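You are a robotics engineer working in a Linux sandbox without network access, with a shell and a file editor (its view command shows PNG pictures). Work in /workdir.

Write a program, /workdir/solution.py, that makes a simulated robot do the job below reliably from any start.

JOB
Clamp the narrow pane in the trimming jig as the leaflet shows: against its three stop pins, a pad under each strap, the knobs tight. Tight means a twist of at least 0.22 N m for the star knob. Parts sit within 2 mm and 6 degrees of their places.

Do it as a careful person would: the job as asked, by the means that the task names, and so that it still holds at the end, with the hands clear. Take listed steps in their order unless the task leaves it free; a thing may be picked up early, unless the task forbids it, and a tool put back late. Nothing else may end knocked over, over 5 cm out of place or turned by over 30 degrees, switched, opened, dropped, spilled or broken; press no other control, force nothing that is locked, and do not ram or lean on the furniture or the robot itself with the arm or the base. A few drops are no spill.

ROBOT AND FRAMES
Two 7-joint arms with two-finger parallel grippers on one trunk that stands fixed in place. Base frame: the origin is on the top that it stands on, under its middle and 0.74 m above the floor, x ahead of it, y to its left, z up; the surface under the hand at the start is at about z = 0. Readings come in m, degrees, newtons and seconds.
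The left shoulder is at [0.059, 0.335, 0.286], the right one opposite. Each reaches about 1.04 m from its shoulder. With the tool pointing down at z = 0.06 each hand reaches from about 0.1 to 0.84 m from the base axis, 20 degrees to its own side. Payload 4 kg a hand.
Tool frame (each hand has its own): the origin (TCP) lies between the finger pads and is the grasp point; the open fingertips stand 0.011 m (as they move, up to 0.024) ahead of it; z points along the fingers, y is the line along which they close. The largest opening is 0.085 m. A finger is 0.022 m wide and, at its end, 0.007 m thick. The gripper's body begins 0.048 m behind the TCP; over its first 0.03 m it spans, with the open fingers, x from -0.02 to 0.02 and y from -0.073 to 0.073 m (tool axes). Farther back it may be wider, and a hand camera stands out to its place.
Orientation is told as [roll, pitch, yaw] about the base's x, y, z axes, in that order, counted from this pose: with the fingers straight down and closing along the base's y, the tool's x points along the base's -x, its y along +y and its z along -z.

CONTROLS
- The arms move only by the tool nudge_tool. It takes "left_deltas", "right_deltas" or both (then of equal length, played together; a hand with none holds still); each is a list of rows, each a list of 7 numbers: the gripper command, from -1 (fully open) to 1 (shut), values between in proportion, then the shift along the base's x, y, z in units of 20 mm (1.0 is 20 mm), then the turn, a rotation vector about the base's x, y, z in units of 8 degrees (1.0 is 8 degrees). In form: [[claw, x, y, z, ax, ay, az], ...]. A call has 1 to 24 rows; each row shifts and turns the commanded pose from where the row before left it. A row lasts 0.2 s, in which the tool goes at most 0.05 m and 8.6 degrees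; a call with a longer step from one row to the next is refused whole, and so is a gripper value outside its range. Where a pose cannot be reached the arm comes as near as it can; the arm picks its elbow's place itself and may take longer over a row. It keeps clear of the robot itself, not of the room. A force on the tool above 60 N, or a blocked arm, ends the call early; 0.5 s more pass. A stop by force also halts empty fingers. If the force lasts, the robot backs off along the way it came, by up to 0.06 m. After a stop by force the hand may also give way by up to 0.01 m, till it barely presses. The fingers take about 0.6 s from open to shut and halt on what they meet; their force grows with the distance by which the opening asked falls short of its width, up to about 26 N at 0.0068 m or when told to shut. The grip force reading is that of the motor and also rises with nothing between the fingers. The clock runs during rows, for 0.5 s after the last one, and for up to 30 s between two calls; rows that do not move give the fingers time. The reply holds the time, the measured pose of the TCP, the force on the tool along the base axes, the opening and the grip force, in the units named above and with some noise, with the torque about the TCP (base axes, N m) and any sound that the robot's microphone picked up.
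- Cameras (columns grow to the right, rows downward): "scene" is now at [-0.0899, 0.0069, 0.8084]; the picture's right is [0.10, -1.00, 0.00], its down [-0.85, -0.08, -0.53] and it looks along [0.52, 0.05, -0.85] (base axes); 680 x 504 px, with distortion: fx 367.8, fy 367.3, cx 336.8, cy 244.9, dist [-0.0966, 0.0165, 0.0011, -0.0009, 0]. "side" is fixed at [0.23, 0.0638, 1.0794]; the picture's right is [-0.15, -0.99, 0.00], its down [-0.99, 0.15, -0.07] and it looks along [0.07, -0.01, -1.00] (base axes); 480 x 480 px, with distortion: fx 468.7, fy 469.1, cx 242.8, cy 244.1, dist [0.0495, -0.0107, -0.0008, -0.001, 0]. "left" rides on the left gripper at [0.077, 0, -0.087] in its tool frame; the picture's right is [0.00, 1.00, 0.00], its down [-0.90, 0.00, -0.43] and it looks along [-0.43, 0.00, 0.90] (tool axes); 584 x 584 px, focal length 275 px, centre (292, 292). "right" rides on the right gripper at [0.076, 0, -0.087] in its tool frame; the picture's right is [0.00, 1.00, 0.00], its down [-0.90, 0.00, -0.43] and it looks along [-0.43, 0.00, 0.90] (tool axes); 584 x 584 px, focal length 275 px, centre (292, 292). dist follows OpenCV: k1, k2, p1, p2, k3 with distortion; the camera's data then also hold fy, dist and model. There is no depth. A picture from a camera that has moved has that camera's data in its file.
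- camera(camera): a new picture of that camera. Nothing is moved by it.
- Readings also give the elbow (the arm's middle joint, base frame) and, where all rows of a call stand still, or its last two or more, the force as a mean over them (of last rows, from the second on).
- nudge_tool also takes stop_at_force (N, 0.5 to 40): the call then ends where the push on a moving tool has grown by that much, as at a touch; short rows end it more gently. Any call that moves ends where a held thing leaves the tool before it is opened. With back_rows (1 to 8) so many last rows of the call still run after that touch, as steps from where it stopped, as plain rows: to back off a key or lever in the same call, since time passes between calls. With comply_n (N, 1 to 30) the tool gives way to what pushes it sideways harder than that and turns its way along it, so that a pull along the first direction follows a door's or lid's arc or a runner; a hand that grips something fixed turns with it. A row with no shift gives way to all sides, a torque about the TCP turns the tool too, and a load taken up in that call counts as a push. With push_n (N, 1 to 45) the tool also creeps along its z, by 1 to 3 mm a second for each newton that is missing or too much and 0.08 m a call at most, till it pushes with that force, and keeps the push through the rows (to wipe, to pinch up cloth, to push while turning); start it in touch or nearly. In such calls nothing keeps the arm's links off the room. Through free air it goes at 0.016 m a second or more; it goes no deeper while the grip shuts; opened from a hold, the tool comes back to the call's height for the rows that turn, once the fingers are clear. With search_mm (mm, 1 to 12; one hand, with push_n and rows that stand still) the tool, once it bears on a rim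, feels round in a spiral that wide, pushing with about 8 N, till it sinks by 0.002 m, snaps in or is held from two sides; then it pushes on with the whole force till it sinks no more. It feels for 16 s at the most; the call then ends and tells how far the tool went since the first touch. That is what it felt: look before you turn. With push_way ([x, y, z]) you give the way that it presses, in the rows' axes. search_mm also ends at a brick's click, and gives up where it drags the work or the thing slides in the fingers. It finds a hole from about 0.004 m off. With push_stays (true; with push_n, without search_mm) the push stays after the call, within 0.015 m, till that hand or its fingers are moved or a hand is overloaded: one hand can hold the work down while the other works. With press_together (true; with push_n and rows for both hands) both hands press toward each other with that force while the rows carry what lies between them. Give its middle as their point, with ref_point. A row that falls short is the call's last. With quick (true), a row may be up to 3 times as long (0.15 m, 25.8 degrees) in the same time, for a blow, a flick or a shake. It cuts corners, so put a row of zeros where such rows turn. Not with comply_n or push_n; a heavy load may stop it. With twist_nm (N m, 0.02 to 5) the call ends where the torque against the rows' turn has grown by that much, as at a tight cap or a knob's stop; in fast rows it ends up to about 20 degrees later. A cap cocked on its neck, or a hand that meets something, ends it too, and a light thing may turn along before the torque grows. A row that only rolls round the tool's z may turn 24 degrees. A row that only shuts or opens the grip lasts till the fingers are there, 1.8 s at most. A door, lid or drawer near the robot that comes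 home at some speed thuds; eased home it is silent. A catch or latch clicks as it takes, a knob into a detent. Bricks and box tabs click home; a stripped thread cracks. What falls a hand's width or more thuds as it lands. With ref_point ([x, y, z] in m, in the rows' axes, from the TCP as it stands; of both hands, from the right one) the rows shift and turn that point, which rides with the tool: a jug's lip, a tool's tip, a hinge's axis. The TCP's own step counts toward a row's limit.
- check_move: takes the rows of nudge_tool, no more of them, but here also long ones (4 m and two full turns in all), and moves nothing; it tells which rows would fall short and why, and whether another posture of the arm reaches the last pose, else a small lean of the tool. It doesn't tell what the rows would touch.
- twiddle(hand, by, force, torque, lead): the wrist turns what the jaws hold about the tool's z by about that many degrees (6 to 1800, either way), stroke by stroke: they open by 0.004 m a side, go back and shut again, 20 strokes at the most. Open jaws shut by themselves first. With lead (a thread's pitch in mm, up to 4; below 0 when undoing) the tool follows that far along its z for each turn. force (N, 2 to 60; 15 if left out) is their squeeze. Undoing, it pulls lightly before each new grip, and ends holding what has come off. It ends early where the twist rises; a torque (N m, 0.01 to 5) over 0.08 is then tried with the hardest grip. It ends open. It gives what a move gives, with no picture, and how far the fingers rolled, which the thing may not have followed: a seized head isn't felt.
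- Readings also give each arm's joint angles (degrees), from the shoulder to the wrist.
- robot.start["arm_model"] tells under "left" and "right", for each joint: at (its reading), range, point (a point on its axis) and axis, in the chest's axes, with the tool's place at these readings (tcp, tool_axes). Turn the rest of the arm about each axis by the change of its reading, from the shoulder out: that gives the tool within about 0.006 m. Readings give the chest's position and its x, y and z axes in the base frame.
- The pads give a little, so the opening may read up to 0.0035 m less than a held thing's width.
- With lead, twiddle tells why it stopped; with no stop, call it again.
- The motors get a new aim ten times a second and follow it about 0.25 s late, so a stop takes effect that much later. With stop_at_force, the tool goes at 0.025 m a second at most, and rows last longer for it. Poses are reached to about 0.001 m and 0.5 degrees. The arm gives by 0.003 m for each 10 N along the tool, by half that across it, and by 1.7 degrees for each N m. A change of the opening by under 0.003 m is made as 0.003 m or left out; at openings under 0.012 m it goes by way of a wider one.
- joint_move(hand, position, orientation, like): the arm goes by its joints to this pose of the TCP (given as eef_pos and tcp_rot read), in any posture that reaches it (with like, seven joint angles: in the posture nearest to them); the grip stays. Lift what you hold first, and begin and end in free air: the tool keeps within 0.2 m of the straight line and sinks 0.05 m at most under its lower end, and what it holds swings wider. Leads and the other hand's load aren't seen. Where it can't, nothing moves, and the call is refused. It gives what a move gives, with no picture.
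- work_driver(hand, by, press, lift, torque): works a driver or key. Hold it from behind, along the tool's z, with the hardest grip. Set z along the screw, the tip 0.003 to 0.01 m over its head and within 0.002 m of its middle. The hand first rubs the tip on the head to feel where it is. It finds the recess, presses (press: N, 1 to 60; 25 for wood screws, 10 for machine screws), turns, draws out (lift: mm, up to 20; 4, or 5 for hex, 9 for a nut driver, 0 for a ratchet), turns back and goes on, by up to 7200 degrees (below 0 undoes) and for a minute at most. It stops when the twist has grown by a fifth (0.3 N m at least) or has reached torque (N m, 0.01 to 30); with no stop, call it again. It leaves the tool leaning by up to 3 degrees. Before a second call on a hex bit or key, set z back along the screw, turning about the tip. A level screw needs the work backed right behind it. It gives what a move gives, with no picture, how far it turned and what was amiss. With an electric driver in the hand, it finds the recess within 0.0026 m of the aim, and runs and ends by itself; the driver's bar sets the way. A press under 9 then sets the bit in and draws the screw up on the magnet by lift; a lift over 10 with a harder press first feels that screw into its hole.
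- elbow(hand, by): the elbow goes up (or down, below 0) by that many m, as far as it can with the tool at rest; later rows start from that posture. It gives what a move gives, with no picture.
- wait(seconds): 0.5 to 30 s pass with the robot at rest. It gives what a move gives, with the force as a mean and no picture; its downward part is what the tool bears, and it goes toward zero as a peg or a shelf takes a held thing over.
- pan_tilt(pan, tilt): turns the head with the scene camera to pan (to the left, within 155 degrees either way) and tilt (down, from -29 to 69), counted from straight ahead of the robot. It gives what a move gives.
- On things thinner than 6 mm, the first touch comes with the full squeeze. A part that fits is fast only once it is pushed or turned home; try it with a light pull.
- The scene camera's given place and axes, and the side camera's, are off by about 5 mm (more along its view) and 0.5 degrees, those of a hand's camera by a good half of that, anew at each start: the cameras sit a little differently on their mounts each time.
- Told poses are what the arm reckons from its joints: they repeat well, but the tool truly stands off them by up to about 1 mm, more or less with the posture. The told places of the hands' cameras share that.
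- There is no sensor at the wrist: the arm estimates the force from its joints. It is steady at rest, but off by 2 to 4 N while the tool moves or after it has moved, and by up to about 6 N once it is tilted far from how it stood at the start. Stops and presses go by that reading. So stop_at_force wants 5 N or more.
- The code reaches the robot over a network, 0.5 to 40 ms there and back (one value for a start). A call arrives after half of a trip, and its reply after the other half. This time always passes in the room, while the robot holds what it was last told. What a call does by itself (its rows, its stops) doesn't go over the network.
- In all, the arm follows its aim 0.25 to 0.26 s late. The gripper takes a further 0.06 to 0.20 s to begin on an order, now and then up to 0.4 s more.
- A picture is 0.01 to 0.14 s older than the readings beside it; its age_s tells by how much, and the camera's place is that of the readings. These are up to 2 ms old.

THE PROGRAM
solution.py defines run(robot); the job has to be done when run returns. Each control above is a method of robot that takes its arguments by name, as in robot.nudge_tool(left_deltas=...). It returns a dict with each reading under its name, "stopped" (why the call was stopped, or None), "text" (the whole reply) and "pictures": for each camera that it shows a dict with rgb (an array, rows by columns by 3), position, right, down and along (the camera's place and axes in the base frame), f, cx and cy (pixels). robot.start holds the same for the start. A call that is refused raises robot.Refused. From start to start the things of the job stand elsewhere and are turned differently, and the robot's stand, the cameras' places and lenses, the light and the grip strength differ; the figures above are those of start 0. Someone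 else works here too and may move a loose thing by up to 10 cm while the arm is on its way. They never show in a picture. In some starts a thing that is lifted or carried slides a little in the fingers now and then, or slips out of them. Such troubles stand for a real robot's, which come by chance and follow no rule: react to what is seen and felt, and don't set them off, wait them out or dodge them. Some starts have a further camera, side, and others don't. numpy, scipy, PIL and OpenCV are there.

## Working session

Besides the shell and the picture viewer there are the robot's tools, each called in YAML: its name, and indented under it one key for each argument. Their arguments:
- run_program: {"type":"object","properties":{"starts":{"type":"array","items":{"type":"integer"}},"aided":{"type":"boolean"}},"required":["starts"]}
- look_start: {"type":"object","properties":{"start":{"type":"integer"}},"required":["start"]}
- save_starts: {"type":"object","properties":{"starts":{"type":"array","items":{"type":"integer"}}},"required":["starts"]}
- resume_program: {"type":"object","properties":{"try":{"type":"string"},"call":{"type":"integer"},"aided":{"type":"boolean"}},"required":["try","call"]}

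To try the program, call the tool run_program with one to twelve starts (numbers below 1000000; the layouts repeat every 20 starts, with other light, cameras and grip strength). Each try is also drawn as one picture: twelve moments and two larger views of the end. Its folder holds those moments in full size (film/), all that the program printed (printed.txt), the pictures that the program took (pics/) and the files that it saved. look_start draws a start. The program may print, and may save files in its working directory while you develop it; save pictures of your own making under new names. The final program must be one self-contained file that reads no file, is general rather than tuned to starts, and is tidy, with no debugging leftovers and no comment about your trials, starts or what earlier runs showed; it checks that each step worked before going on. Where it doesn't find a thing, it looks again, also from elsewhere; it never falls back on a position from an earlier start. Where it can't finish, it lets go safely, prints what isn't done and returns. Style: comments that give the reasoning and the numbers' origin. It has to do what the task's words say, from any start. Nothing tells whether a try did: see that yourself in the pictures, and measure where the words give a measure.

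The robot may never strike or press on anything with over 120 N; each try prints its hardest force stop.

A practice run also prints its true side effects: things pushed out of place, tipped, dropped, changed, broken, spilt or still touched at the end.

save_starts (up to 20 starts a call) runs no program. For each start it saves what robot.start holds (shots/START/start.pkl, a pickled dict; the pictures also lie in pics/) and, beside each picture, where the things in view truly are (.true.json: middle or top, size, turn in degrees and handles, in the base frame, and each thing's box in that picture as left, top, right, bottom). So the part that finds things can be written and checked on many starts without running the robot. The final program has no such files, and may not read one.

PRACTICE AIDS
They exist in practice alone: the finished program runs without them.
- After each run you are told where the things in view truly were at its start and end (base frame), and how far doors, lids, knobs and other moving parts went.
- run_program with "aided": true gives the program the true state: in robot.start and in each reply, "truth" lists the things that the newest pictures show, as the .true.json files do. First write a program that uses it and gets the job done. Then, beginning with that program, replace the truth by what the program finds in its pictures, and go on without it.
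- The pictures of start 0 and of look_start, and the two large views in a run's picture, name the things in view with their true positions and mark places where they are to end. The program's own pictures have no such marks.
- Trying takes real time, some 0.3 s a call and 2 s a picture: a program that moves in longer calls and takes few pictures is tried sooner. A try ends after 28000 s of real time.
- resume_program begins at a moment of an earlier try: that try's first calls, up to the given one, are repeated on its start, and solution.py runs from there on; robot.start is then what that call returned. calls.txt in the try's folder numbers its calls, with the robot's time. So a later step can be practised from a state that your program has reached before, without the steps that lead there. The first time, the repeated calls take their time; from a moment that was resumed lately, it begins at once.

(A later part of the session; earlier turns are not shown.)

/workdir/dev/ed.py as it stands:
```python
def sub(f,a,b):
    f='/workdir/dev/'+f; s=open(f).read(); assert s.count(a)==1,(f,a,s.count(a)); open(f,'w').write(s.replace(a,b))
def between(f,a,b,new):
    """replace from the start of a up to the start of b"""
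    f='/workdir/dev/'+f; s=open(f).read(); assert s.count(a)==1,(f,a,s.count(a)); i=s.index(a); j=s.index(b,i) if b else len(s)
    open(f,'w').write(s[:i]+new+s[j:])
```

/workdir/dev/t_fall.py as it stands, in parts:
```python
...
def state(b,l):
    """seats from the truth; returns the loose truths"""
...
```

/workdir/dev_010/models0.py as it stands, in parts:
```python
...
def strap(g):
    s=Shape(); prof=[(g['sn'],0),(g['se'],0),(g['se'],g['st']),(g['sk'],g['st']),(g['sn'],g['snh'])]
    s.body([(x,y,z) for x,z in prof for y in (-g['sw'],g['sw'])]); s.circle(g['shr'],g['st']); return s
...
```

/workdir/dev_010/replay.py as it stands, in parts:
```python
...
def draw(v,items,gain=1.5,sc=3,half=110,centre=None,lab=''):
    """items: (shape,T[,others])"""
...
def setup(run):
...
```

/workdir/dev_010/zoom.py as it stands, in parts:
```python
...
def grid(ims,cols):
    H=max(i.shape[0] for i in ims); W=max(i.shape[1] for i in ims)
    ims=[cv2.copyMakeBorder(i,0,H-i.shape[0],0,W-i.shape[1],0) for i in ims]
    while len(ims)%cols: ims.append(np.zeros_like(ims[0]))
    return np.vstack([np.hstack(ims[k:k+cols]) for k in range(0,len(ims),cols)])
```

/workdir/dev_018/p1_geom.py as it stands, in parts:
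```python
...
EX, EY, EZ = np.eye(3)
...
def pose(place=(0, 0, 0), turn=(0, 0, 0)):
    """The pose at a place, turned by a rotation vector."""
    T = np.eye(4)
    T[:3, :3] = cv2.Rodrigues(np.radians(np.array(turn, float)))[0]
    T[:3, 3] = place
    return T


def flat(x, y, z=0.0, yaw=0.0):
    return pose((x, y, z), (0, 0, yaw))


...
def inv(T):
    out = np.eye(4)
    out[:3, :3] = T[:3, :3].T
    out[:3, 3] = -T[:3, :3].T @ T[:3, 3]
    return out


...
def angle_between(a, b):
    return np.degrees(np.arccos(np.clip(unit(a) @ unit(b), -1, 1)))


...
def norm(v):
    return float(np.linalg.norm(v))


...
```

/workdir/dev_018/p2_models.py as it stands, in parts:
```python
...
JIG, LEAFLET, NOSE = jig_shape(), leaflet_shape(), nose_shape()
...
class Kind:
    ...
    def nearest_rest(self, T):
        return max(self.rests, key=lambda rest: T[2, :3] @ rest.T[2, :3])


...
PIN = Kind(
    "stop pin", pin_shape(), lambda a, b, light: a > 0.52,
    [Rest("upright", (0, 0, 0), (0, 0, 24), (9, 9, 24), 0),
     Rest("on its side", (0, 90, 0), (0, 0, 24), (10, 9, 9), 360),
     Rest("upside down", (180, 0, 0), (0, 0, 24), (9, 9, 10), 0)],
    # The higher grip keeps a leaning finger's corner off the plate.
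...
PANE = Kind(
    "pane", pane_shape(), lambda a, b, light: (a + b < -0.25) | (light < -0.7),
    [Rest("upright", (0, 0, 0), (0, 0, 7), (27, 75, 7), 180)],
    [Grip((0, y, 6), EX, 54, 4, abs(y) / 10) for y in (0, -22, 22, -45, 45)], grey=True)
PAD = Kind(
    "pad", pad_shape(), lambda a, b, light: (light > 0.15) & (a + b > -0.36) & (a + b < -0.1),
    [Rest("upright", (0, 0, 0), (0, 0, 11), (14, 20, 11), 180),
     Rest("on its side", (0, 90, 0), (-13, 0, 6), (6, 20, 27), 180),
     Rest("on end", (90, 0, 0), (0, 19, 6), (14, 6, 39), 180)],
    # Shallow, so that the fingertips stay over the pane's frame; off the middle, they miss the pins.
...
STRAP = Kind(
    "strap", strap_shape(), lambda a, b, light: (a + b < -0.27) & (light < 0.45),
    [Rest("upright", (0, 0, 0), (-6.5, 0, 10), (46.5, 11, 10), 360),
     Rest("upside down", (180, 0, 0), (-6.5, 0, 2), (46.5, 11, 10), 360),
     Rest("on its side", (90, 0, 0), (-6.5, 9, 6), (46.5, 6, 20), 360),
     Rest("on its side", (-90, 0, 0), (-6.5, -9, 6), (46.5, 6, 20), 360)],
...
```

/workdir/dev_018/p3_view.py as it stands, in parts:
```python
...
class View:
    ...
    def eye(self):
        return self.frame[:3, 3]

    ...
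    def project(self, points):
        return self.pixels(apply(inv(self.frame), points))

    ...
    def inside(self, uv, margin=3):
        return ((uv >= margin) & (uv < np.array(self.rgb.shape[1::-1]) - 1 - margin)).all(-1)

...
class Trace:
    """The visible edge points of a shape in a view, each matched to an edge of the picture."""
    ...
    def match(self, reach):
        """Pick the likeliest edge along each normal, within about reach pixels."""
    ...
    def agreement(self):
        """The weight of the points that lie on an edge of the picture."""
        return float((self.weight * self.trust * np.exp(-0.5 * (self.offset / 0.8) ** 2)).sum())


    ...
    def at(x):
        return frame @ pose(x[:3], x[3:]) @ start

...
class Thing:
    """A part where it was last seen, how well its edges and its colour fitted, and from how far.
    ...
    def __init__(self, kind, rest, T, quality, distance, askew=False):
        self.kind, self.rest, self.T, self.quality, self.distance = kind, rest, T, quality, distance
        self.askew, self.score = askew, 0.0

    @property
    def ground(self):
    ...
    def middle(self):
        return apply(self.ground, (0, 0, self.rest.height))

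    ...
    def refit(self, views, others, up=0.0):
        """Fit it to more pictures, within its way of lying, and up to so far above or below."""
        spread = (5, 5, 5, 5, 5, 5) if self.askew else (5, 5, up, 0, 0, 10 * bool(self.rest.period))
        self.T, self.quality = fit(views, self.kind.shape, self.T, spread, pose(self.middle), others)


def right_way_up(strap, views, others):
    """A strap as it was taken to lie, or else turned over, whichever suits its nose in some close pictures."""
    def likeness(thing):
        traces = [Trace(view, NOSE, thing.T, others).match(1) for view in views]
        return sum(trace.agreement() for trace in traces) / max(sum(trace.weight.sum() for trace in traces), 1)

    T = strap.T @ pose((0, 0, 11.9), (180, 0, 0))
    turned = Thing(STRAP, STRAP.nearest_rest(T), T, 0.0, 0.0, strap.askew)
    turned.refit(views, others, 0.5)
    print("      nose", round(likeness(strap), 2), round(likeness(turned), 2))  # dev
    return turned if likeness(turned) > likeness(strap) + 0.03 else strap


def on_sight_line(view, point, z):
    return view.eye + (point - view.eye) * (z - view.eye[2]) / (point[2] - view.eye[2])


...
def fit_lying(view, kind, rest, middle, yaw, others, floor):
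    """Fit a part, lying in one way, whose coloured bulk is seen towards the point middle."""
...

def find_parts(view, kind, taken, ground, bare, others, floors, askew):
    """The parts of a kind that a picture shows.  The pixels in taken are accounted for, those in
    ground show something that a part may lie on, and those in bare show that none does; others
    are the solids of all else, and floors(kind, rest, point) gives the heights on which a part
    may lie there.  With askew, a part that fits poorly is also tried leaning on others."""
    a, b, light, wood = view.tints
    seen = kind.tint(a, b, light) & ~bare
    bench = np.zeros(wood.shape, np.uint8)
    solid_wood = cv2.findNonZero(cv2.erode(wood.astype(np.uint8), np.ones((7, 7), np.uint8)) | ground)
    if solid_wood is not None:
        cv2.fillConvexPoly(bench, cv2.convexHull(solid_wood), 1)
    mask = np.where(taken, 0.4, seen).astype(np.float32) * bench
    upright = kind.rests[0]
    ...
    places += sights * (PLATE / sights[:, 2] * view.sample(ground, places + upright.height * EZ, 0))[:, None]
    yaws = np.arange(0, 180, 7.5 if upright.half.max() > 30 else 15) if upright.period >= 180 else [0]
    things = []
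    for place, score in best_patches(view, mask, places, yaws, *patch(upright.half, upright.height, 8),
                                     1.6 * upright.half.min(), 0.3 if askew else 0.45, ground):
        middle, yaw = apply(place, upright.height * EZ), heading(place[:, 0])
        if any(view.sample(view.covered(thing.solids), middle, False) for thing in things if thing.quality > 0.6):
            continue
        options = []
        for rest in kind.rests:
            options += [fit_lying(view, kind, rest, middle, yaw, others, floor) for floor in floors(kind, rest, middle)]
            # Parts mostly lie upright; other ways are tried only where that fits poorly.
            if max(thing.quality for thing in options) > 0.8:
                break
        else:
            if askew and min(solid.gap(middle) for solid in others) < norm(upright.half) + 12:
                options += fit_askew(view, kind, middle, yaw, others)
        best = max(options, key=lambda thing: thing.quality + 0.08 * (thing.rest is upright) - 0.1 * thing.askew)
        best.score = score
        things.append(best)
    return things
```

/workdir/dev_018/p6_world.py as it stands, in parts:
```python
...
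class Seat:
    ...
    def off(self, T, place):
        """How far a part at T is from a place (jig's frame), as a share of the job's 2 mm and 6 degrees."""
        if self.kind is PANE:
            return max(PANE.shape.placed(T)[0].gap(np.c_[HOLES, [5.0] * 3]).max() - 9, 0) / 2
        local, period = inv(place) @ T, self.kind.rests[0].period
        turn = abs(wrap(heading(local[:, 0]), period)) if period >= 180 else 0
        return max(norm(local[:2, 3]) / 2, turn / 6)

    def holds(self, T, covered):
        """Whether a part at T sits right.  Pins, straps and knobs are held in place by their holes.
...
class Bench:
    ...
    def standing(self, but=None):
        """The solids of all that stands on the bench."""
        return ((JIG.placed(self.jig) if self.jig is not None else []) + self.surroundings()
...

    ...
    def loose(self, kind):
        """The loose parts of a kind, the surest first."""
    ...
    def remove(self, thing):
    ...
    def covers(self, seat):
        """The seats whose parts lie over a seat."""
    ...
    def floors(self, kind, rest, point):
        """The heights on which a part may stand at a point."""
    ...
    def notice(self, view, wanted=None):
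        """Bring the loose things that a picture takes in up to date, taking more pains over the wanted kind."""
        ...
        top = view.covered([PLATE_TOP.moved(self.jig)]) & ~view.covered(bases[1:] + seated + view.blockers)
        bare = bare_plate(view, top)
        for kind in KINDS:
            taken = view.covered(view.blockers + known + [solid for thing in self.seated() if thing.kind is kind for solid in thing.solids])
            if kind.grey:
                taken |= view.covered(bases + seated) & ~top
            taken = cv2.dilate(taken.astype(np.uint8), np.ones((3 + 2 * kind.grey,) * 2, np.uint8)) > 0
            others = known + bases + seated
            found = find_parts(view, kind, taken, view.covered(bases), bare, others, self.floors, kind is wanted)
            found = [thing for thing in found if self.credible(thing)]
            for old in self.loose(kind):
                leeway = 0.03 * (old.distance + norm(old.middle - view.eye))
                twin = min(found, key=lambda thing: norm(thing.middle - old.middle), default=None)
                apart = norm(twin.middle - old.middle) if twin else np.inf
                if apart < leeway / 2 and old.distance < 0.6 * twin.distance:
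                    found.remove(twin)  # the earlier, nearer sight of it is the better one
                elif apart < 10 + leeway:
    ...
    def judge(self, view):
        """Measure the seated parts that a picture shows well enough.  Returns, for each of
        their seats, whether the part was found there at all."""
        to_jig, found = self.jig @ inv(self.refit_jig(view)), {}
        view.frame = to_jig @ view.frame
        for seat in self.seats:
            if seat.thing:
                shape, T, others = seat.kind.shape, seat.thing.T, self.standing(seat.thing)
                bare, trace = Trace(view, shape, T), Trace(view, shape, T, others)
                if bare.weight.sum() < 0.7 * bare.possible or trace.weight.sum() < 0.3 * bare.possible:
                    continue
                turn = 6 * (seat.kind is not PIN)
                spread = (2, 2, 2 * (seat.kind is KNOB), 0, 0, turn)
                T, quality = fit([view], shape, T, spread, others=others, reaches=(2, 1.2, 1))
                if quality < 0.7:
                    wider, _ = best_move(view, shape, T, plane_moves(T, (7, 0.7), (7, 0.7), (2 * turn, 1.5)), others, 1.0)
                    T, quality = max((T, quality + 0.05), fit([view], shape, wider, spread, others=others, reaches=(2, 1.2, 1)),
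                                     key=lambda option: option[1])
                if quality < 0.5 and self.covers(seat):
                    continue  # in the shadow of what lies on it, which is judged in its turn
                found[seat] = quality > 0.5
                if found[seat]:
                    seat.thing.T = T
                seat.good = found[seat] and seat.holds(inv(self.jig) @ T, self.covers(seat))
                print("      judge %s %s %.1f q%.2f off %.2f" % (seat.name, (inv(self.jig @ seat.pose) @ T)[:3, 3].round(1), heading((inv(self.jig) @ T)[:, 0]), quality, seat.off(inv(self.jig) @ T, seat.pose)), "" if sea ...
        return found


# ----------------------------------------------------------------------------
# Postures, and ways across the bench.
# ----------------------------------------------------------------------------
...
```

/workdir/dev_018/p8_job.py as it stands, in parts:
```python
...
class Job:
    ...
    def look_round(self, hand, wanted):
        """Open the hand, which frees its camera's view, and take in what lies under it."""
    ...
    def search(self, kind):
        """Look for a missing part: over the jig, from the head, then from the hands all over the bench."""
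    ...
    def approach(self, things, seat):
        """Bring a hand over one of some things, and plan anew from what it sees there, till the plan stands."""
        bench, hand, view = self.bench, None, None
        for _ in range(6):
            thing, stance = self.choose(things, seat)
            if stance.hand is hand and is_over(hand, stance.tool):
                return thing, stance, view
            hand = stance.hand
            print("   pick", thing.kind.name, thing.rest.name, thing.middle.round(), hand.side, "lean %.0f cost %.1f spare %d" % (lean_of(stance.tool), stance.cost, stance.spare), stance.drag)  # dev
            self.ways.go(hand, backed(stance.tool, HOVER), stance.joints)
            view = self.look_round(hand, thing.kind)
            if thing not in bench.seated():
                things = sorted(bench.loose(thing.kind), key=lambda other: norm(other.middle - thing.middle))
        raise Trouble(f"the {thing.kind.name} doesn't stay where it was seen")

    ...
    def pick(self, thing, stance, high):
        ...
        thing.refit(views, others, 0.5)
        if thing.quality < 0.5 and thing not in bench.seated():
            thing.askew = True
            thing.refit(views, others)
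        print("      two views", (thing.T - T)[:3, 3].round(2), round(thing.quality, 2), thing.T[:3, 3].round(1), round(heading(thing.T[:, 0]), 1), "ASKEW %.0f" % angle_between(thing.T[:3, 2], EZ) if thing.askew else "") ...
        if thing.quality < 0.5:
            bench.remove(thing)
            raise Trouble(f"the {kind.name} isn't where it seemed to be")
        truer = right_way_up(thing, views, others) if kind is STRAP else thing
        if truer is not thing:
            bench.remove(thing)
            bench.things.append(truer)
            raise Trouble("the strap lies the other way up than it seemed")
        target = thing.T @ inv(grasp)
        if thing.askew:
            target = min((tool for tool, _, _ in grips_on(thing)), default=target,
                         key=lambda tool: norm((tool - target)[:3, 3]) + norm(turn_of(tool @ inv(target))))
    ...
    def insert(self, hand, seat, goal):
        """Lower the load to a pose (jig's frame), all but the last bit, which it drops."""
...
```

View /tmp/a.png

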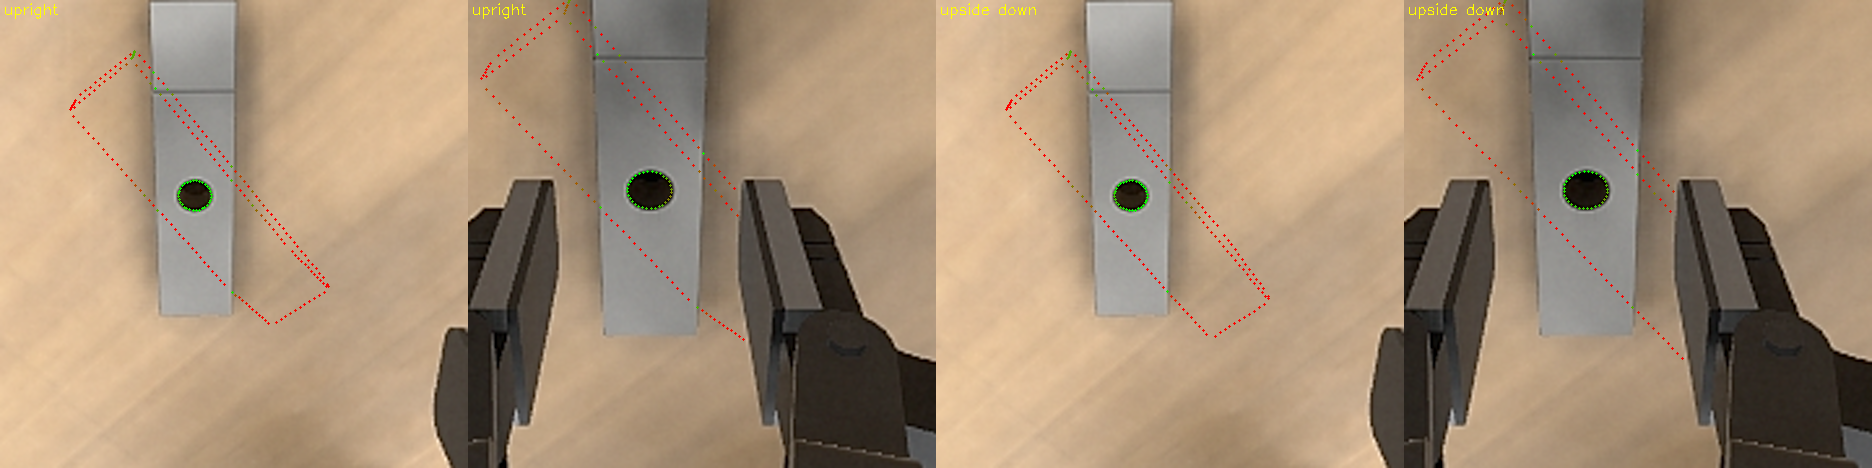

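```bash
cd /workdir && grep -n '      nose' runs/01[678]_*/dev.txt | awk '$3<$4'; ls runs | grep '^016' | head -3
```

```text
runs/017_start31/dev.txt:343:      nose 0.56 0.74
016_start22
```

```bash
cd /workdir && sed -n 315,400p runs/017_start31/dev.txt | grep -v '^      \(jig\|cal\|judge\|hop\|load\)' | sed 's/star knob[^;]*; //g' | cut -c1-200
```

```text
== right strap t=500
   pick strap upright [ 497. -214.   10.] right lean 0 cost 0.5 spare 12 None
      [pic 55 call 277]
      things: pin block [405. 270.  19.] 0.68/0.91; strap [ 496. -214.   10.] 1.00/0.85
      [pic 56 call 280]
      two views [-0.22 -0.17 -0.6 ] 0.86 [ 490.3 -217.2   -0.6] -147.4 
      nose 0.82 0.64
      gripped 22.0 [ 0.3 -0.8  0.5]
      stopped: stopped in row 6 (right hand): the held thing left the tool; the commanded pose is now the measured one
Trouble: the strap slipped out of the right hand.
== right strap t=529
      [pic 57 call 289]
      things: pin block [405. 270.  19.] 0.68/0.91; strap [ 488. -208.   10.] 0.96/0.79
== right strap t=534
   pick strap upright [ 488. -208.   10.] right lean 0 cost 0.0 spare 12 None
      [pic 58 call 292]
      things: pin block [405. 270.  19.] 0.68/0.91; strap [ 488. -208.   10.] 1.00/0.79
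      [pic 59 call 295]
      two views [-0.43 -0.02 -0.6 ] 0.8 [ 480.7 -208.5   -0.6] 179.9 
      nose 0.56 0.74
Trouble: the strap lies the other way up than it seemed.
== right strap t=547
      [pic 60 call 299]
      things: pin block [405. 270.  19.] 0.68/0.91; strap UPSIDE DOWN [ 487. -208.    9.] 0.00/0.79; star knob [ 450. -414.   18.] 0.88/0.87
== right strap t=552
   pick strap upside down [ 487. -208.    9.] left lean 60 cost 7.4 spare 12 None
      [pic 61 call 311]
      things: pin block [405. 270.  19.] 0.68/0.91; strap UPSIDE DOWN [ 487. -208.    9.] 0.00/0.79; star knob [ 450. -414.   18.] 0.88/0.87
      [pic 62 call 314]
      two views [0.33 0.83 0.23] 0.78 [ 481.2 -207.6   11.5] -179.6 
      nose 0.78 0.39
      gripped 22.0 [ 1.3  0.2 -0.9]
      [pic 63 call 319]
   put strap on the bench [ 417. -223.   59.] lean 50 cost 9.8 spare 12
      [pic 64 call 330]
      things: pin block [405. 270.  19.] 0.68/0.91; strap [ 426. -214.   10.] 0.67/0.79
== right strap t=614
   pick strap upright [ 426. -214.   10.] left lean 0 cost 0.0 spare 12 None
      [pic 65 call 334]
      things: pin block [405. 270.  19.] 0.68/0.91; strap [ 427. -214.   10.] 0.85/0.87
      [pic 66 call 337]
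      two views [-0.05  0.08 -0.13] 0.85 [ 431.2 -209.3   -0.1] 44.9 
      nose 0.89 0.34
      gripped 22.0 [1.3 0.3 0.6]
      [pic 67 call 343]
   put strap in right strap [396. -45.  67.] lean 0 cost 0.4 spare 12
      [pic 68 call 347]
      [pic 69 call 349]
```

```bash
cd /workdir && cat dev/ed.py && python3 - <<'E'
import sys; sys.path.insert(0,'dev')
from ed import *
between('dev/p3_view.py','def right_way_up(','def on_sight_line(','''def right_way_up(strap, views, others, margin):
    """A strap as it was taken to lie, or turned over if some close pictures show its nose and
    that suits them better by a margin."""
    def likeness(thing):
        traces = [Trace(view, NOSE, thing.T, others).match(1) for view in views]
        seen = sum(trace.weight.sum() for trace in traces)
        return sum(trace.agreement() for trace in traces) / seen if seen > 0.4 * sum(trace.possible for trace in traces) else np.nan

    T = strap.T @ pose((0, 0, 11.9), (180, 0, 0))
    turned = Thing(STRAP, STRAP.nearest_rest(T), T, 0.0, 0.0, strap.askew)
    turned.refit(views, others, 0.5)
    print("      nose", round(likeness(strap), 2), round(likeness(turned), 2))  # dev
    return turned if likeness(turned) > likeness(strap) + margin else strap


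''')
sub('dev/p3_view.py','''def find_parts(view, kind, taken, ground, bare, others, floors, askew):
    """The parts of a kind that a picture shows.  The pixels in taken are accounted for, those in
    ground show something that a part may lie on, and those in bare show that none does; others
    are the solids of all else, and floors(kind, rest, point) gives the heights on which a part
    may lie there.  With askew, a part that fits poorly is also tried leaning on others."""''',
'''def likely_rest(view, kind, middle, earlier):
    """A part most likely lies as it did when it was last seen there from near by, or else upright."""
    gaps = {norm(on_sight_line(view, middle, old.middle[2]) - old.middle): old.rest for old in earlier if old.distance < 300}
    return gaps[min(gaps)] if gaps and min(gaps) < 15 else kind.rests[0]


def find_parts(view, kind, taken, ground, bare, others, floors, earlier, askew):
    """The parts of a kind that a picture shows.  The pixels in taken are accounted for, those in
    ground show something that a part may lie on, and those in bare show that none does; others
    are the solids of all else, floors(kind, rest, point) gives the heights on which a part may
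    lie there, and earlier are the parts as known so far.  With askew, a part that fits poorly is
    also tried leaning on others."""''')
sub('dev/p3_view.py','''        options = []
        for rest in kind.rests:
            options += [fit_lying(view, kind, rest, middle, yaw, others, floor) for floor in floors(kind, rest, middle)]
            # Parts mostly lie upright; other ways are tried only where that fits poorly.
''','''        options, likely = [], likely_rest(view, kind, middle, earlier)
        for rest in sorted(kind.rests, key=lambda rest: rest is not likely):
            options += [fit_lying(view, kind, rest, middle, yaw, others, floor) for floor in floors(kind, rest, middle)]
            # Other ways of lying are tried only where the likely one fits poorly.
''')
sub('dev/p3_view.py','0.08 * (thing.rest is upright)','0.08 * (thing.rest is likely)')
sub('dev/p6_world.py','self.floors, kind is wanted)','self.floors, self.loose(kind), kind is wanted)')
sub('dev/p8_job.py','right_way_up(thing, views, others) if','right_way_up(thing, views, others, 0.03) if')
E
cat > dev/t_nose.py <<'E'
import sys; exec(open('/workdir/dev/t_fall.py').read().split("\nif __name__")[0])
_p=print
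for d in sorted(sum((glob.glob('/workdir/runs/%s*'%a) for a in sys.argv[1:]),[])):
    txt=open(d+'/dev.txt').read(); L,job,b=setup(os.path.basename(d)); res=[]
    seats={s.name:s for s in b.seats}
    for m in re.finditer(r'\[pic (\d+)[^\n]*\n((?:      (?:jig|judge|things)[^\n]*\n)+)',txt):
        if 'judge left strap' not in m[2] and 'judge right strap' not in m[2]: continue
        v=at(b,int(m[1])); 
        names=set(re.findall(r'judge (.*?) \[',m[2]))
        for s in b.seats:
            s.thing=Thing(s.kind,s.kind.rests[0],b.jig@s.pose,1,0) if s.name in names or s.kind in (PIN,PANE,PAD) else None
        print=lambda *a:None
        b.judge(v)
        for n in ('left strap','right strap'):
            if n in names:
                out=[]; print=lambda *a:out.append(a[2]-a[1])
                right_way_up(seats[n].thing,[v],b.standing(seats[n].thing),0.1)
                res.append('%s%+.2f'%(n[0],out[0]))
        print=_p
    print(os.path.basename(d),*res,flush=True)
E
(python3 dev/t_nose.py 018 > /tmp/n1.txt 2>&1 &) ; python3 dev/t_nose.py 019_start1029 019_start1001 017; sleep 5; cat /tmp/n1.txt
```

```text
def sub(f,a,b):
    f='/workdir/dev/'+f; s=open(f).read(); assert s.count(a)==1,(f,a,s.count(a)); open(f,'w').write(s.replace(a,b))
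def between(f,a,b,new):
    """replace from the start of a up to the start of b"""
    f='/workdir/dev/'+f; s=open(f).read(); assert s.count(a)==1,(f,a,s.count(a)); i=s.index(a); j=s.index(b,i) if b else len(s)
    open(f,'w').write(s[:i]+new+s[j:])
Traceback (most recent call last):
  File "/workdir/dev/t_nose.py", line 17, in <module>
    right_way_up(seats[n].thing,[v],b.standing(seats[n].thing),0.1)
    ~~~~~~~~~~~~^^^^^^^^^^^^^^^^^^^^^^^^^^^^^^^^^^^^^^^^^^^^^^^^^^^
TypeError: right_way_up() takes 3 positional arguments but 4 were givenTraceback (most recent call last):
  File "<stdin>", line 3, in <module>
  File "/workdir/dev/ed.py", line 5, in between
    f='/workdir/dev/'+f; s=open(f).read(); assert s.count(a)==1,(f,a,s.count(a)); i=s.index(a); j=s.index(b,i) if b else len(s)
                           ~~~~^^^
FileNotFoundError: [Errno 2] No such file or directory: '/workdir/dev/dev/p3_view.py'
Traceback (most recent call last):
  File "/workdir/dev/t_nose.py", line 17, in <module>
    right_way_up(seats[n].thing,[v],b.standing(seats[n].thing),0.1)
    ~~~~~~~~~~~~^^^^^^^^^^^^^^^^^^^^^^^^^^^^^^^^^^^^^^^^^^^^^^^^^^^
TypeError: right_way_up() takes 3 positional arguments but 4 were given
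```

```bash
cd /workdir && python3 - <<'E'
import sys; sys.path.insert(0,'dev')
from ed import *
between('p3_view.py','def right_way_up(','def on_sight_line(','''def right_way_up(strap, views, others, margin):
    """A strap as it was taken to lie, or turned over if some close pictures show its nose and
    that suits them better by a margin."""
    def likeness(thing):
        traces = [Trace(view, NOSE, thing.T, others).match(1) for view in views]
        seen = sum(trace.weight.sum() for trace in traces)
        return sum(trace.agreement() for trace in traces) / seen if seen > 0.4 * sum(trace.possible for trace in traces) else np.nan

    T = strap.T @ pose((0, 0, 11.9), (180, 0, 0))
    turned = Thing(STRAP, STRAP.nearest_rest(T), T, 0.0, 0.0, strap.askew)
    turned.refit(views, others, 0.5)
    print("      nose", round(likeness(strap), 2), round(likeness(turned), 2))  # dev
    return turned if likeness(turned) > likeness(strap) + margin else strap


''')
sub('p3_view.py','''def find_parts(view, kind, taken, ground, bare, others, floors, askew):
    """The parts of a kind that a picture shows.  The pixels in taken are accounted for, those in
    ground show something that a part may lie on, and those in bare show that none does; others
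    are the solids of all else, and floors(kind, rest, point) gives the heights on which a part
    may lie there.  With askew, a part that fits poorly is also tried leaning on others."""''',
'''def likely_rest(view, kind, middle, earlier):
    """A part most likely lies as it did when it was last seen there from near by, or else upright."""
    gaps = {norm(on_sight_line(view, middle, old.middle[2]) - old.middle): old.rest for old in earlier if old.distance < 300}
    return gaps[min(gaps)] if gaps and min(gaps) < 15 else kind.rests[0]


def find_parts(view, kind, taken, ground, bare, others, floors, earlier, askew):
    """The parts of a kind that a picture shows.  The pixels in taken are accounted for, those in
    ground show something that a part may lie on, and those in bare show that none does; others
    are the solids of all else, floors(kind, rest, point) gives the heights on which a part may
    lie there, and earlier are the parts as known so far.  With askew, a part that fits poorly is
    also tried leaning on others."""''')
sub('p3_view.py','''        options = []
        for rest in kind.rests:
            options += [fit_lying(view, kind, rest, middle, yaw, others, floor) for floor in floors(kind, rest, middle)]
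            # Parts mostly lie upright; other ways are tried only where that fits poorly.
''','''        options, likely = [], likely_rest(view, kind, middle, earlier)
        for rest in sorted(kind.rests, key=lambda rest: rest is not likely):
            options += [fit_lying(view, kind, rest, middle, yaw, others, floor) for floor in floors(kind, rest, middle)]
            # Other ways of lying are tried only where the likely one fits poorly.
''')
sub('p3_view.py','0.08 * (thing.rest is upright)','0.08 * (thing.rest is likely)')
sub('p6_world.py','self.floors, kind is wanted)','self.floors, self.loose(kind), kind is wanted)')
sub('p8_job.py','right_way_up(thing, views, others) if','right_way_up(thing, views, others, 0.03) if')
E
(python3 dev/t_nose.py 018 > /tmp/n1.txt 2>&1 &) ; python3 dev/t_nose.py 019_start1029 019_start1001 017; sleep 5; cat /tmp/n1.txt
```

```text
017_start27 l-0.46 l-0.39 r-0.05 l-0.08 r-0.39 l-0.47 r+0.00 l-0.53 r-0.21
017_start29 l-0.53 l-0.42 r-0.11 l-0.07 r-0.38 l-0.10 r-0.38 l-0.51 r-0.13
017_start30 l-0.50 l-0.77 r-0.61 l-0.51 r-0.49 l-0.42 r-0.72 l-0.21 r-0.30
017_start31 l-0.04 l+nan r-0.33 l-0.10 r-0.42 l-0.56 r-0.38 l-0.18 r-0.35 l-0.47 r-0.66 l-0.47 r-0.16
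017_start32 l-0.03 l-0.42 r-0.04 l-0.24 r-0.34 l-0.49 r-0.46 l-0.22 r-0.30
017_start33 l-0.41 l+nan r-0.19 l-0.01 r-0.40 l-0.18 r-0.36 l-0.19 r-0.24
017_start34 l-0.36 l-0.35 r-0.03 l-0.51 r-0.63 l-0.11 r-0.68 l-0.17 r-0.32
017_start35 l-0.53 l-0.37 r+0.02 l-0.21 r-0.27 l-0.58 r-0.28 l-0.47 r-0.09
017_start38 l-0.43 l-0.66 r-0.49 l-0.64 r-0.59 l+nan r-0.46 l-0.49 r-0.15
017_start39 l-0.03 l-0.37 r-0.03 l-0.02 r-0.40 l-0.31 r-0.06 l-0.21 r-0.34
017_start44 l-0.50 l+nan r-0.61 l-0.49 r-0.72 l+nan r-0.38 l-0.48 r-0.13
017_start56 l-0.44 l+nan r-0.39 l-0.45 r-0.60 l-0.50 r-0.66 l+nan r-0.19 l-0.48 r-0.17
019_start1001 l+0.02 l-0.34
019_start1029 l-0.02 l+0.30 l+0.13 l+0.19 l+0.09 l+0.20
018_start27 l-0.23 l-0.41 r-0.05 l-0.06 r-0.37 l-0.47 r+0.06 l-0.51 r-0.18
018_start29 l+0.05 l+nan r-0.58 l-0.53 r-0.54 l-0.64 r-0.33 l-0.49 r-0.10
018_start30 l-0.47 l-0.66 r-0.57 l-0.55 r-0.36 l-0.51 r-0.67 l-0.21 r-0.29
018_start31 l-0.03 l-0.42 r-0.03 r-0.29 l-0.23 r+nan l-0.30 r-0.24 l-0.19 r-0.32
018_start40 l-0.44 l+nan r-0.44 l-0.46 r-0.52 l-0.65 r-0.39 l-0.50 r-0.17
018_start41 l-0.03 l-0.34 r-0.09 l+0.04 r-0.50 l-0.43 r-0.32 l-0.49 r-0.15
018_start42 l-0.02 l+nan r-0.50 l-0.37 r+nan l-0.10 r-0.38 l-0.20 r-0.31
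018_start43 l-0.06 l-0.90 r-0.52 l-0.75 r-0.73 l-0.64 r-0.47 l-0.47 r+0.23
018_start45 l-0.45 l-0.45 r+0.07 l-0.02 r-0.42 l-0.20 r-0.14 l-0.18 r-0.32
018_start46 l-0.31 l+nan r-0.43 l-0.03 r+nan l+0.01 r-0.53 l-0.47 r-0.07
018_start47 l-0.02 l-0.39 r-0.05 l-0.15 r-0.39 l-0.47 r+0.02 l-0.40 r-0.19
018_start48 l-0.47 l-0.39 r-0.05 l-0.11 r-0.31 l-0.40 r-0.09 l+0.13 r-0.35
```

```bash
cd /workdir && python3 - <<'E'
import sys; sys.path.insert(0,'dev')
from ed import *
between('p3_view.py','def right_way_up(','def on_sight_line(','''def turned_over(strap, views, others):
    """A strap as it would lie the other way up, and how much better that suits its nose in some
    close pictures: mostly by 0.2 to 0.5 either way, but by nothing from straight over the tip."""
    def likeness(thing):
        traces = [Trace(view, NOSE, thing.T, others).match(1) for view in views]
        seen = sum(trace.weight.sum() for trace in traces)
        return sum(trace.agreement() for trace in traces) / seen if seen > 0.4 * sum(trace.possible for trace in traces) else np.nan

    T = strap.T @ pose((0, 0, 11.9), (180, 0, 0))
    turned = Thing(STRAP, STRAP.nearest_rest(T), T, 0.0, 0.0, strap.askew)
    turned.refit(views, others, 0.5)
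    print("      nose", round(likeness(strap), 2), round(likeness(turned), 2))  # dev
    return turned, np.nan_to_num(likeness(turned) - likeness(strap))


''')
sub('p3_view.py','''        self.askew, self.score = askew, 0.0
''','''        self.askew, self.score = askew, 0.0
        self.doubt = 0.0  # for a strap, the sum of the signs that it lies the other way up
''')
sub('p8_job.py','''        truer = right_way_up(thing, views, others, 0.03) if kind is STRAP else thing
        if truer is not thing:
            bench.remove(thing)
            bench.things.append(truer)
''','''        turned, gain = turned_over(thing, views, others) if kind is STRAP else (None, 0)
        if gain > 0.03:
            bench.remove(thing)
            bench.things.append(turned)
''')
sub('p8_job.py','''        else:
            self.look_round(hand, thing.kind)

    def insert''','''        else:
            bench.things.append(Thing(thing.kind, thing.kind.nearest_rest(goal), goal, 0.5, 200.0))
            self.look_round(hand, thing.kind)

    def insert''')
sub('p6_world.py','''                    seat.thing.T = T
                seat.good = found[seat] and seat.holds(inv(self.jig) @ T, self.covers(seat))
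''','''                    seat.thing.T = T
                if found[seat] and seat.kind is STRAP:
                    turned, gain = turned_over(seat.thing, [view], others)
                    seat.thing.doubt += gain
                    if seat.thing.doubt > 0.25:  # more than one misleading picture gives
                        seat.thing = turned
                seat.good = found[seat] and seat.holds(inv(self.jig) @ seat.thing.T, self.covers(seat))
''')
sub('p6_world.py','''        return max(norm(local[:2, 3]) / 2, turn / 6)
''','''        return max(norm(local[:2, 3]) / 2, turn / 6, angle_between(local[:3, 2], EZ) / 6)
''')
E
grep -n "def angle_between" -A4 dev/p1_geom.py; cat dev/t_seq.py; cat dev/t_detect.py | head -40
```

```text
70:def angle_between(a, b):
71-    return np.degrees(np.arccos(np.clip(unit(a) @ unit(b), -1, 1)))
72-
73-
74-def lean_of(tool):
# crops round a true thing for a range of pictures: run name first last [step]
import sys; exec(open('/workdir/dev/t_fall.py').read().split("\nif __name__")[0])
def crops(run,name,idx,near=None,half=70,sc=2.4,cols=5):
    L,job,b=setup(run); ims=[]
    for i in idx:
        l=L['log'][i]; v=at(b,i)
        tt=[t for k,c,t in state(b,l) if name in t['name']] or [t for t in l['read']['truth_of'] if name in t['name']]
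        if not tt: continue
        t=min(tt,key=lambda t:norm(1000*np.array(t['centre'][:2])-(near if near is not None else v.eye[:2])))
        c=1000*np.array(t['centre']); print(i,l['cam'],c,t['yaw'],t['tilt'],t.get('foot_top_z'))
        ims.append(draw(v,[],centre=np.clip(v.project(c),0,583),half=half,sc=sc,lab='%d tilt %d'%(i,t['tilt'])))
    cv2.imwrite('/workdir/pics/m.png',grid(ims,cols))
if __name__=='__main__':
    crops(sys.argv[1],sys.argv[2],[int(a) for a in sys.argv[3].split(',')],half=int(sys.argv[4]) if len(sys.argv)>4 else 70,sc=336/2/int(sys.argv[4]) if len(sys.argv)>4 else 2.4)
import sys,time,io,contextlib
exec(open('/workdir/dev/replay.py').read())
NAME={'stop pin':PIN,'narrow framed pane':PANE,'plywood pad':PAD,'short clamp strap':STRAP,'star knob':KNOB,'pin block':BLOCK}
def truth(s):
    T={}
    for f in glob.glob(f'/workdir/shots/{s}/pics/*.true.json'):
        for t in json.load(open(f))['things']: T[(t['name'],tuple(t['centre']))]=t
    return list(T.values())
class Shot:
    class Refused(Exception): pass
    def __init__(s,n): s.start=pickle.load(open(f'/workdir/shots/{n}/start.pkl','rb'))
    def camera(s,camera): return s.start
def compare(b,v,Th):
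    out=[]
    for kind in KINDS:
        tt=[t for t in Th if NAME.get(t['name']) is kind]
        for f in b.loose(kind):
            c=apply(f.T,(-6.5,0,0) if kind is STRAP else (0,0,17) if kind is PIN else (0,0,0))[:2]; d=[norm(c-1000*np.array(t['centre'][:2])) for t in tt]; t=tt[int(np.argmin(d))]
            dy=wrap(heading(f.T[:,0])-t['yaw']-{STRAP:90,KNOB:0}.get(kind,90),f.rest.period) if f.rest.period else 0
            out.append('%s%s(%.0f,%.0f|%.2f,%.2f)%s'%('FALSE:' if min(d)>20 else '',kind.name.split()[-1],min(d),dy,f.score,f.quality,'' if f.rest.name=='upright' else f.rest.name.upper()))
        for t in tt:
            p=1000*np.array([t['centre']])
            if v.sees(p)[0] and not any(norm(f.middle[:2]-p[0,:2])<20 for f in b.loose(kind)) and norm((p[0]-v.eye)[:2])<1.2*v.eye[2]: out.append('MISS:'+kind.name)
    return ' '.join(out)
if __name__=='__main__':
  for s in map(int,sys.argv[2:]):
    job=Job(Shot(s)); b=job.bench; Th=truth(s); v=b.look(); b.jig=find_jig(v); b.leaflet=find_leaflet(v)
    for cam in sys.argv[1].split(','):
        t0=time.time(); b.things=[]; v=b.look({h.side:h for h in b.hands}.get(cam))
        with contextlib.redirect_stdout(io.StringIO()): b.notice(v)
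        print(s,cam,'%.1fs'%(time.time()-t0),compare(b,v,Th))
```

```bash
cd /workdir && cat > /tmp/s.py <<'E'
exec(open('/workdir/dev/t_fall.py').read().split("\nif __name__")[0])
_p=print
L,job,b=setup('019_start1024')
state(b,L['log'][18])
for i in (18,19,20,22,23,24,25,26,27,28):
    v=at(b,i); print=lambda *a:None; b.notice(v,PIN); print=_p
    print(i,[(t.rest.name,t.askew,t.middle.round(),round(t.quality,2)) for t in b.loose(PIN)])
L,job,b=setup('019_start1001')
state(b,L['log'][91])
b.things=[Thing(STRAP,STRAP.rests[1],flat(324.5,-190)@STRAP.rests[1].T,0.5,200)]
for i in (91,92,94,95,110,111,121,123):
    v=at(b,i); print=lambda *a:None; b.notice(v,STRAP); print=_p
    print(i,[(t.rest.name,t.askew,t.middle.round(),round(t.quality,2)) for t in b.loose(STRAP)])
for i,j in ((92,93),(95,96)):
    print(turned_over(b.loose(STRAP)[0],[at(b,i),at(b,j)],[])[1])
E
python3 /tmp/s.py
```

```text
18 [('on its side', False, array([398., 177.,   9.]), np.float64(0.71)), ('on its side', False, array([420., 169.,   9.]), np.float64(0.61))]
19 [('on its side', False, array([398., 176.,   9.]), np.float64(0.67)), ('on its side', False, array([420., 169.,   9.]), np.float64(0.61))]
20 [('on its side', False, array([419., 169.,   9.]), np.float64(0.73)), ('on its side', False, array([397., 177.,   9.]), np.float64(0.67))]
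22 [('on its side', False, array([398., 176.,   9.]), np.float64(0.71)), ('on its side', False, array([419., 169.,   9.]), np.float64(0.68))]
23 [('on its side', False, array([420., 169.,   9.]), np.float64(0.66)), ('on its side', False, array([400., 176.,   9.]), np.float64(0.64))]
24 [('on its side', False, array([398., 177.,   9.]), np.float64(0.81)), ('on its side', False, array([419., 169.,   9.]), np.float64(0.75))]
25 [('on its side', False, array([420., 169.,   9.]), np.float64(0.73)), ('on its side', False, array([398., 176.,   9.]), np.float64(0.66))]
26 [('on its side', False, array([398., 177.,   9.]), np.float64(0.84)), ('on its side', False, array([419., 169.,   9.]), np.float64(0.77))]
27 [('on its side', False, array([398., 176.,   9.]), np.float64(0.69)), ('on its side', False, array([420., 169.,   9.]), np.float64(0.64))]
28 [('on its side', False, array([398., 177.,   9.]), np.float64(0.84)), ('on its side', False, array([419., 169.,   9.]), np.float64(0.72))]
91 [('upside down', False, array([ 338., -190.,   10.]), np.float64(0.77))]
92 [('upside down', False, array([ 325., -190.,   10.]), np.float64(0.87))]
94 [('upside down', False, array([ 325., -190.,   10.]), np.float64(0.86))]
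95 [('upside down', False, array([ 325., -190.,   10.]), np.float64(0.85))]
110 [('upside down', False, array([ 325., -190.,   10.]), np.float64(0.88))]
111 [('upside down', False, array([ 325., -190.,   10.]), np.float64(0.84))]
121 [('upright', False, array([ 338., -190.,   10.]), np.float64(0.7))]
123 [('upright', False, array([ 325., -190.,   10.]), np.float64(0.82))]
      nose 0.34 0.76
0.4181296663153184
      nose nan nan
0.0
```

```bash
cd /workdir && grep -n 'DROP\|Trouble\|pick \|put ' runs/019_start1012/dev.txt | cut -c1-160 | sed -n 1,80p
```

```text
45:   pick stop pin upright [395. 277.  30.] left lean 0 cost 0.3 spare 12 None
57:   put stop pin in end stop pin [357.  84.  49.] lean 0 cost 0.3 spare 12
60:DROP jig stop pin [393. 195. 127.]
61:Trouble: DROPPED stop pin.
67:   pick stop pin upright [493. 244.  24.] left lean 0 cost 0.0 spare 12 None
78:   put stop pin in end stop pin [357.  84.  49.] lean 0 cost 0.5 spare 12
95:   pick stop pin upright [568. 281.  24.] left lean 0 cost 0.0 spare 12 None
107:   put stop pin in left stop pin [320.  50.  49.] lean 0 cost 0.8 spare 12
125:   pick stop pin upright [389. 173.  24.] left lean 0 cost 0.1 spare 12 None
136:   put stop pin in right stop pin [320. -51.  49.] lean 0 cost 0.5 spare 12
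138:DROP tumble stop pin [375. 127. 135.]
139:Trouble: DROPPED stop pin.
147:   pick stop pin on its side [294. 170.   9.] right lean 0 cost -4.9 spare 12 [-21.21320344 -21.21320344   0.        ]
165:   pick stop pin on its side [288. 170.   9.] right lean 0 cost -6.3 spare 12 [-21.21320344 -21.21320344   0.        ]
174:   pick stop pin on its side [285. 169.   9.] right lean 15 cost 4.4 spare 12 None
178:   pick stop pin on its side [285. 168.   9.] left lean 30 cost 5.9 spare 12 None
196:   pick stop pin on its side [267. 150.   9.] right lean 0 cost 1.1 spare 8 None
215:   put stop pin on the bench [200.   2.  27.] lean 0 cost 0.5 spare 12
220:   pick stop pin on its side [200.   2.   9.] right lean 45 cost 6.1 spare 12 None
232:   put stop pin in right stop pin [311. -35.  48.] lean 45 cost 9.1 spare 12
248:   pick pane upright [264. 256.   7.] right lean 0 cost 0.0 spare 12 None
260:   put pane in pane [356.  -1.  43.] lean 0 cost 0.5 spare 12
281:   pick pad upright [ 209. -307.   11.] left lean 0 cost 0.0 spare 12 None
302:   put pad in left pad [356.  44.  57.] lean 0 cost 3.1 spare 5
325:   pick pad upright [ 223. -112.   11.] left lean 0 cost 0.0 spare 12 None
337:   put pad in right pad [355. -37.  57.] lean 0 cost 2.5 spare 5
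339:DROP jig pad [269. -77. 115.]
340:Trouble: DROPPED pad.
351:   pick pad upright [249. -87.  11.] left lean 0 cost 0.0 spare 12 None
362:   put pad in right pad [355. -45.  55.] lean 0 cost 0.9 spare 12
373:   put pad on the bench [212.  -1.  27.] lean 29 cost 3.5 spare 12
379:   pick pad upright [202.  -1.  11.] left lean 0 cost 0.2 spare 12 None
390:   put pad in right pad [355. -55.  57.] lean 0 cost 2.6 spare 5
412:   pick strap upright [ 287. -221.   10.] left lean 0 cost 0.0 spare 12 None
425:   put strap in left strap [397.  44.  66.] lean 0 cost 0.3 spare 12
447:   pick strap upright [ 371. -196.   10.] left lean 0 cost 0.0 spare 12 None
460:   put strap in right strap [397. -46.  67.] lean 0 cost 0.4 spare 12
462:DROP tumble strap [ 386. -107.  130.]
463:Trouble: DROPPED strap.
537:Trouble: a strap is nowhere to be seen.
614:Trouble: a strap is nowhere to be seen.
691:Trouble: a strap is nowhere to be seen.
768:Trouble: a strap is nowhere to be seen.
845:Trouble: a strap is nowhere to be seen.
918:   pick strap on its side [ 505. -128.   20.] right lean 0 cost -11.4 spare 12 [-27.71638598 -11.48050297   0.        ]
928:   pick strap on its side [ 479. -136.   19.] right lean 4 cost 1.4 spare 12 None
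940:   put strap on the bench [ 337. -235.   32.] lean 40 cost 6.4 spare 12
946:   pick strap upright [ 329. -239.   10.] left lean 0 cost 0.0 spare 12 None
966:   put strap in right strap [397. -46.  67.] lean 0 cost 0.3 spare 12
989:   pick star knob upright [ 409. -342.   18.] right lean 0 cost 0.2 spare 12 None
1007:   put star knob in left star knob [400.  44.  92.] lean 0 cost 0.4 spare 12
1033:   pick star knob upright [ 233. -376.   18.] left lean 15 cost 1.5 spare 12 None
1055:   put star knob in right star knob [400. -44.  95.] lean 15 cost 2.0 spare 12
1059:DROP jig star knob [ 370. -138.  119.]
1060:Trouble: DROPPED star knob.
1071:   pick star knob leaning [ 365. -114.   38.] left lean 0 cost 0.0 spare 12 None
1082:   put star knob in right star knob [411. -40.  86.] lean 53 cost 5.7 spare 12
```

```bash
cd /workdir && python3 - <<'E'
import sys; sys.path.insert(0,'dev')
from ed import *
sub('p3_view.py','min(gaps) < 15 else','min(gaps) < 10 + kind.rests[0].half.max() / 2 else')
E
sed -n 463,540p runs/019_start1012/dev.txt | grep 'pic\|things' | sed 's/star knob[^;]*; //g' | cut -c1-150; cat > /tmp/s.py <<'E'
exec(open('/workdir/dev/t_seq.py').read().split("\nif __name__")[0])
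txt=open('/workdir/runs/019_start1012/dev.txt').read().split('\n')
pics=[int(re.search(r'pic (\d+)',l)[1]) for l in txt[463:537] if '[pic' in l]
L,job,b=setup('019_start1012'); ims=[]
for i in pics:
    v=at(b,i); c=np.array([505,-128,10.])
    print(i,L['log'][i]['cam'],v.eye.round(),[ (t['centre'],t['yaw'],t['tilt']) for t in L['log'][i]['read']['truth_of'] if 'strap' in t['name']])
    if v.inside(v.project(c)): ims.append(draw(v,[],centre=v.project(c),half=90,sc=2,lab=str(i)))
cv2.imwrite('/tmp/a.png',grid(ims,5))
E
python3 /tmp/s.py
```

```text
      [pic 83 call 414]
      things: pin block [395. 278.  19.] 0.47/0.89; star knob [ 409. -342.   18.] 0.57/0.79
      [pic 84 call 417]
      things: pin block [395. 278.  19.] 0.47/0.89; star knob [ 409. -342.   18.] 0.57/0.79
      [pic 85 call 424]
      things: pin block [395. 278.  19.] 0.47/0.89; star knob [ 409. -342.   18.] 0.57/0.79
      [pic 86 call 426]
      things: pin block [395. 278.  19.] 0.47/0.89; star knob [ 409. -342.   18.] 0.57/0.79
      [pic 87 call 428]
      things: pin block [395. 278.  19.] 0.47/0.89; star knob [ 409. -342.   18.] 0.57/0.79
      [pic 88 call 433]
      things: pin block [396. 278.  19.] 0.87/0.91
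      [pic 89 call 441]
      things: pin block [396. 278.  19.] 0.87/0.91; star knob [ 232. -377.   18.] 1.00/0.66
      [pic 90 call 448]
      things: pin block [396. 279.  19.] 0.85/0.91
      [pic 91 call 454]
      things: pin block [396. 279.  19.] 0.85/0.91; star knob [ 234. -377.   18.] 0.97/0.68
      [pic 92 call 460]
      things: pin block [396. 278.  19.] 0.65/0.90
      [pic 93 call 464]
      things: pin block [396. 278.  19.] 0.65/0.90; star knob [ 233. -377.   18.] 0.88/0.72
      [pic 94 call 467]
      things: pin block [396. 278.  19.] 0.65/0.90; star knob [ 233. -377.   18.] 0.88/0.72
      [pic 95 call 471]
      things: pin block [396. 278.  19.] 0.65/0.90; star knob [ 233. -377.   18.] 0.88/0.72
      [pic 96 call 475]
      things: pin block [396. 278.  19.] 0.65/0.90; star knob [ 233. -377.   18.] 0.88/0.72
      [pic 97 call 479]
      things: pin block [396. 278.  19.] 0.54/0.80
      [pic 98 call 483]
      things: pin block [396. 278.  19.] 0.54/0.80
83 left [357. -99. 243.] [([0.504, -0.128, 0.011], -152.0, 90), ([0.392, 0.045, 0.046], -90.0, 0)]
84 left [395. -68. 286.] [([0.504, -0.128, 0.011], -152.0, 90), ([0.392, 0.045, 0.046], -90.0, 0)]
85 scene [-94.   0. 804.] [([0.504, -0.128, 0.011], -152.0, 90), ([0.392, 0.045, 0.046], -90.0, 0)]
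86 scene [-103.   33.  804.] [([0.504, -0.128, 0.011], -152.0, 90), ([0.392, 0.045, 0.046], -90.0, 0)]
87 scene [-103.  -33.  804.] [([0.504, -0.128, 0.011], -152.0, 90), ([0.392, 0.045, 0.046], -90.0, 0)]
88 left [423. 211. 336.] [([0.504, -0.128, 0.011], -152.0, 90), ([0.392, 0.045, 0.046], -90.0, 0)]
89 right [ 423. -214.  336.] [([0.504, -0.128, 0.011], -152.0, 90), ([0.392, 0.045, 0.046], -90.0, 0)]
90 left [434. 500. 336.] [([0.504, -0.128, 0.011], -152.0, 90), ([0.392, 0.045, 0.046], -90.0, 0)]
91 right [ 433. -502.  335.] [([0.504, -0.128, 0.011], -152.0, 90), ([0.392, 0.045, 0.046], -90.0, 0)]
92 right [181. 226. 335.] [([0.504, -0.128, 0.011], -152.0, 90), ([0.392, 0.045, 0.046], -90.0, 0)]
93 right [182. -73. 335.] [([0.504, -0.128, 0.011], -152.0, 90), ([0.392, 0.045, 0.046], -90.0, 0)]
94 right [307. -23. 235.] [([0.504, -0.128, 0.011], -152.0, 90), ([0.392, 0.045, 0.046], -90.0, 0)]
95 right [308. 177. 235.] [([0.504, -0.128, 0.011], -152.0, 90), ([0.392, 0.045, 0.046], -90.0, 0)]
96 right [466. -35. 235.] [([0.504, -0.128, 0.011], -152.0, 90), ([0.392, 0.045, 0.046], -90.0, 0)]
97 right [466. 166. 235.] [([0.504, -0.128, 0.011], -152.0, 90), ([0.392, 0.045, 0.046], -90.0, 0)]
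```

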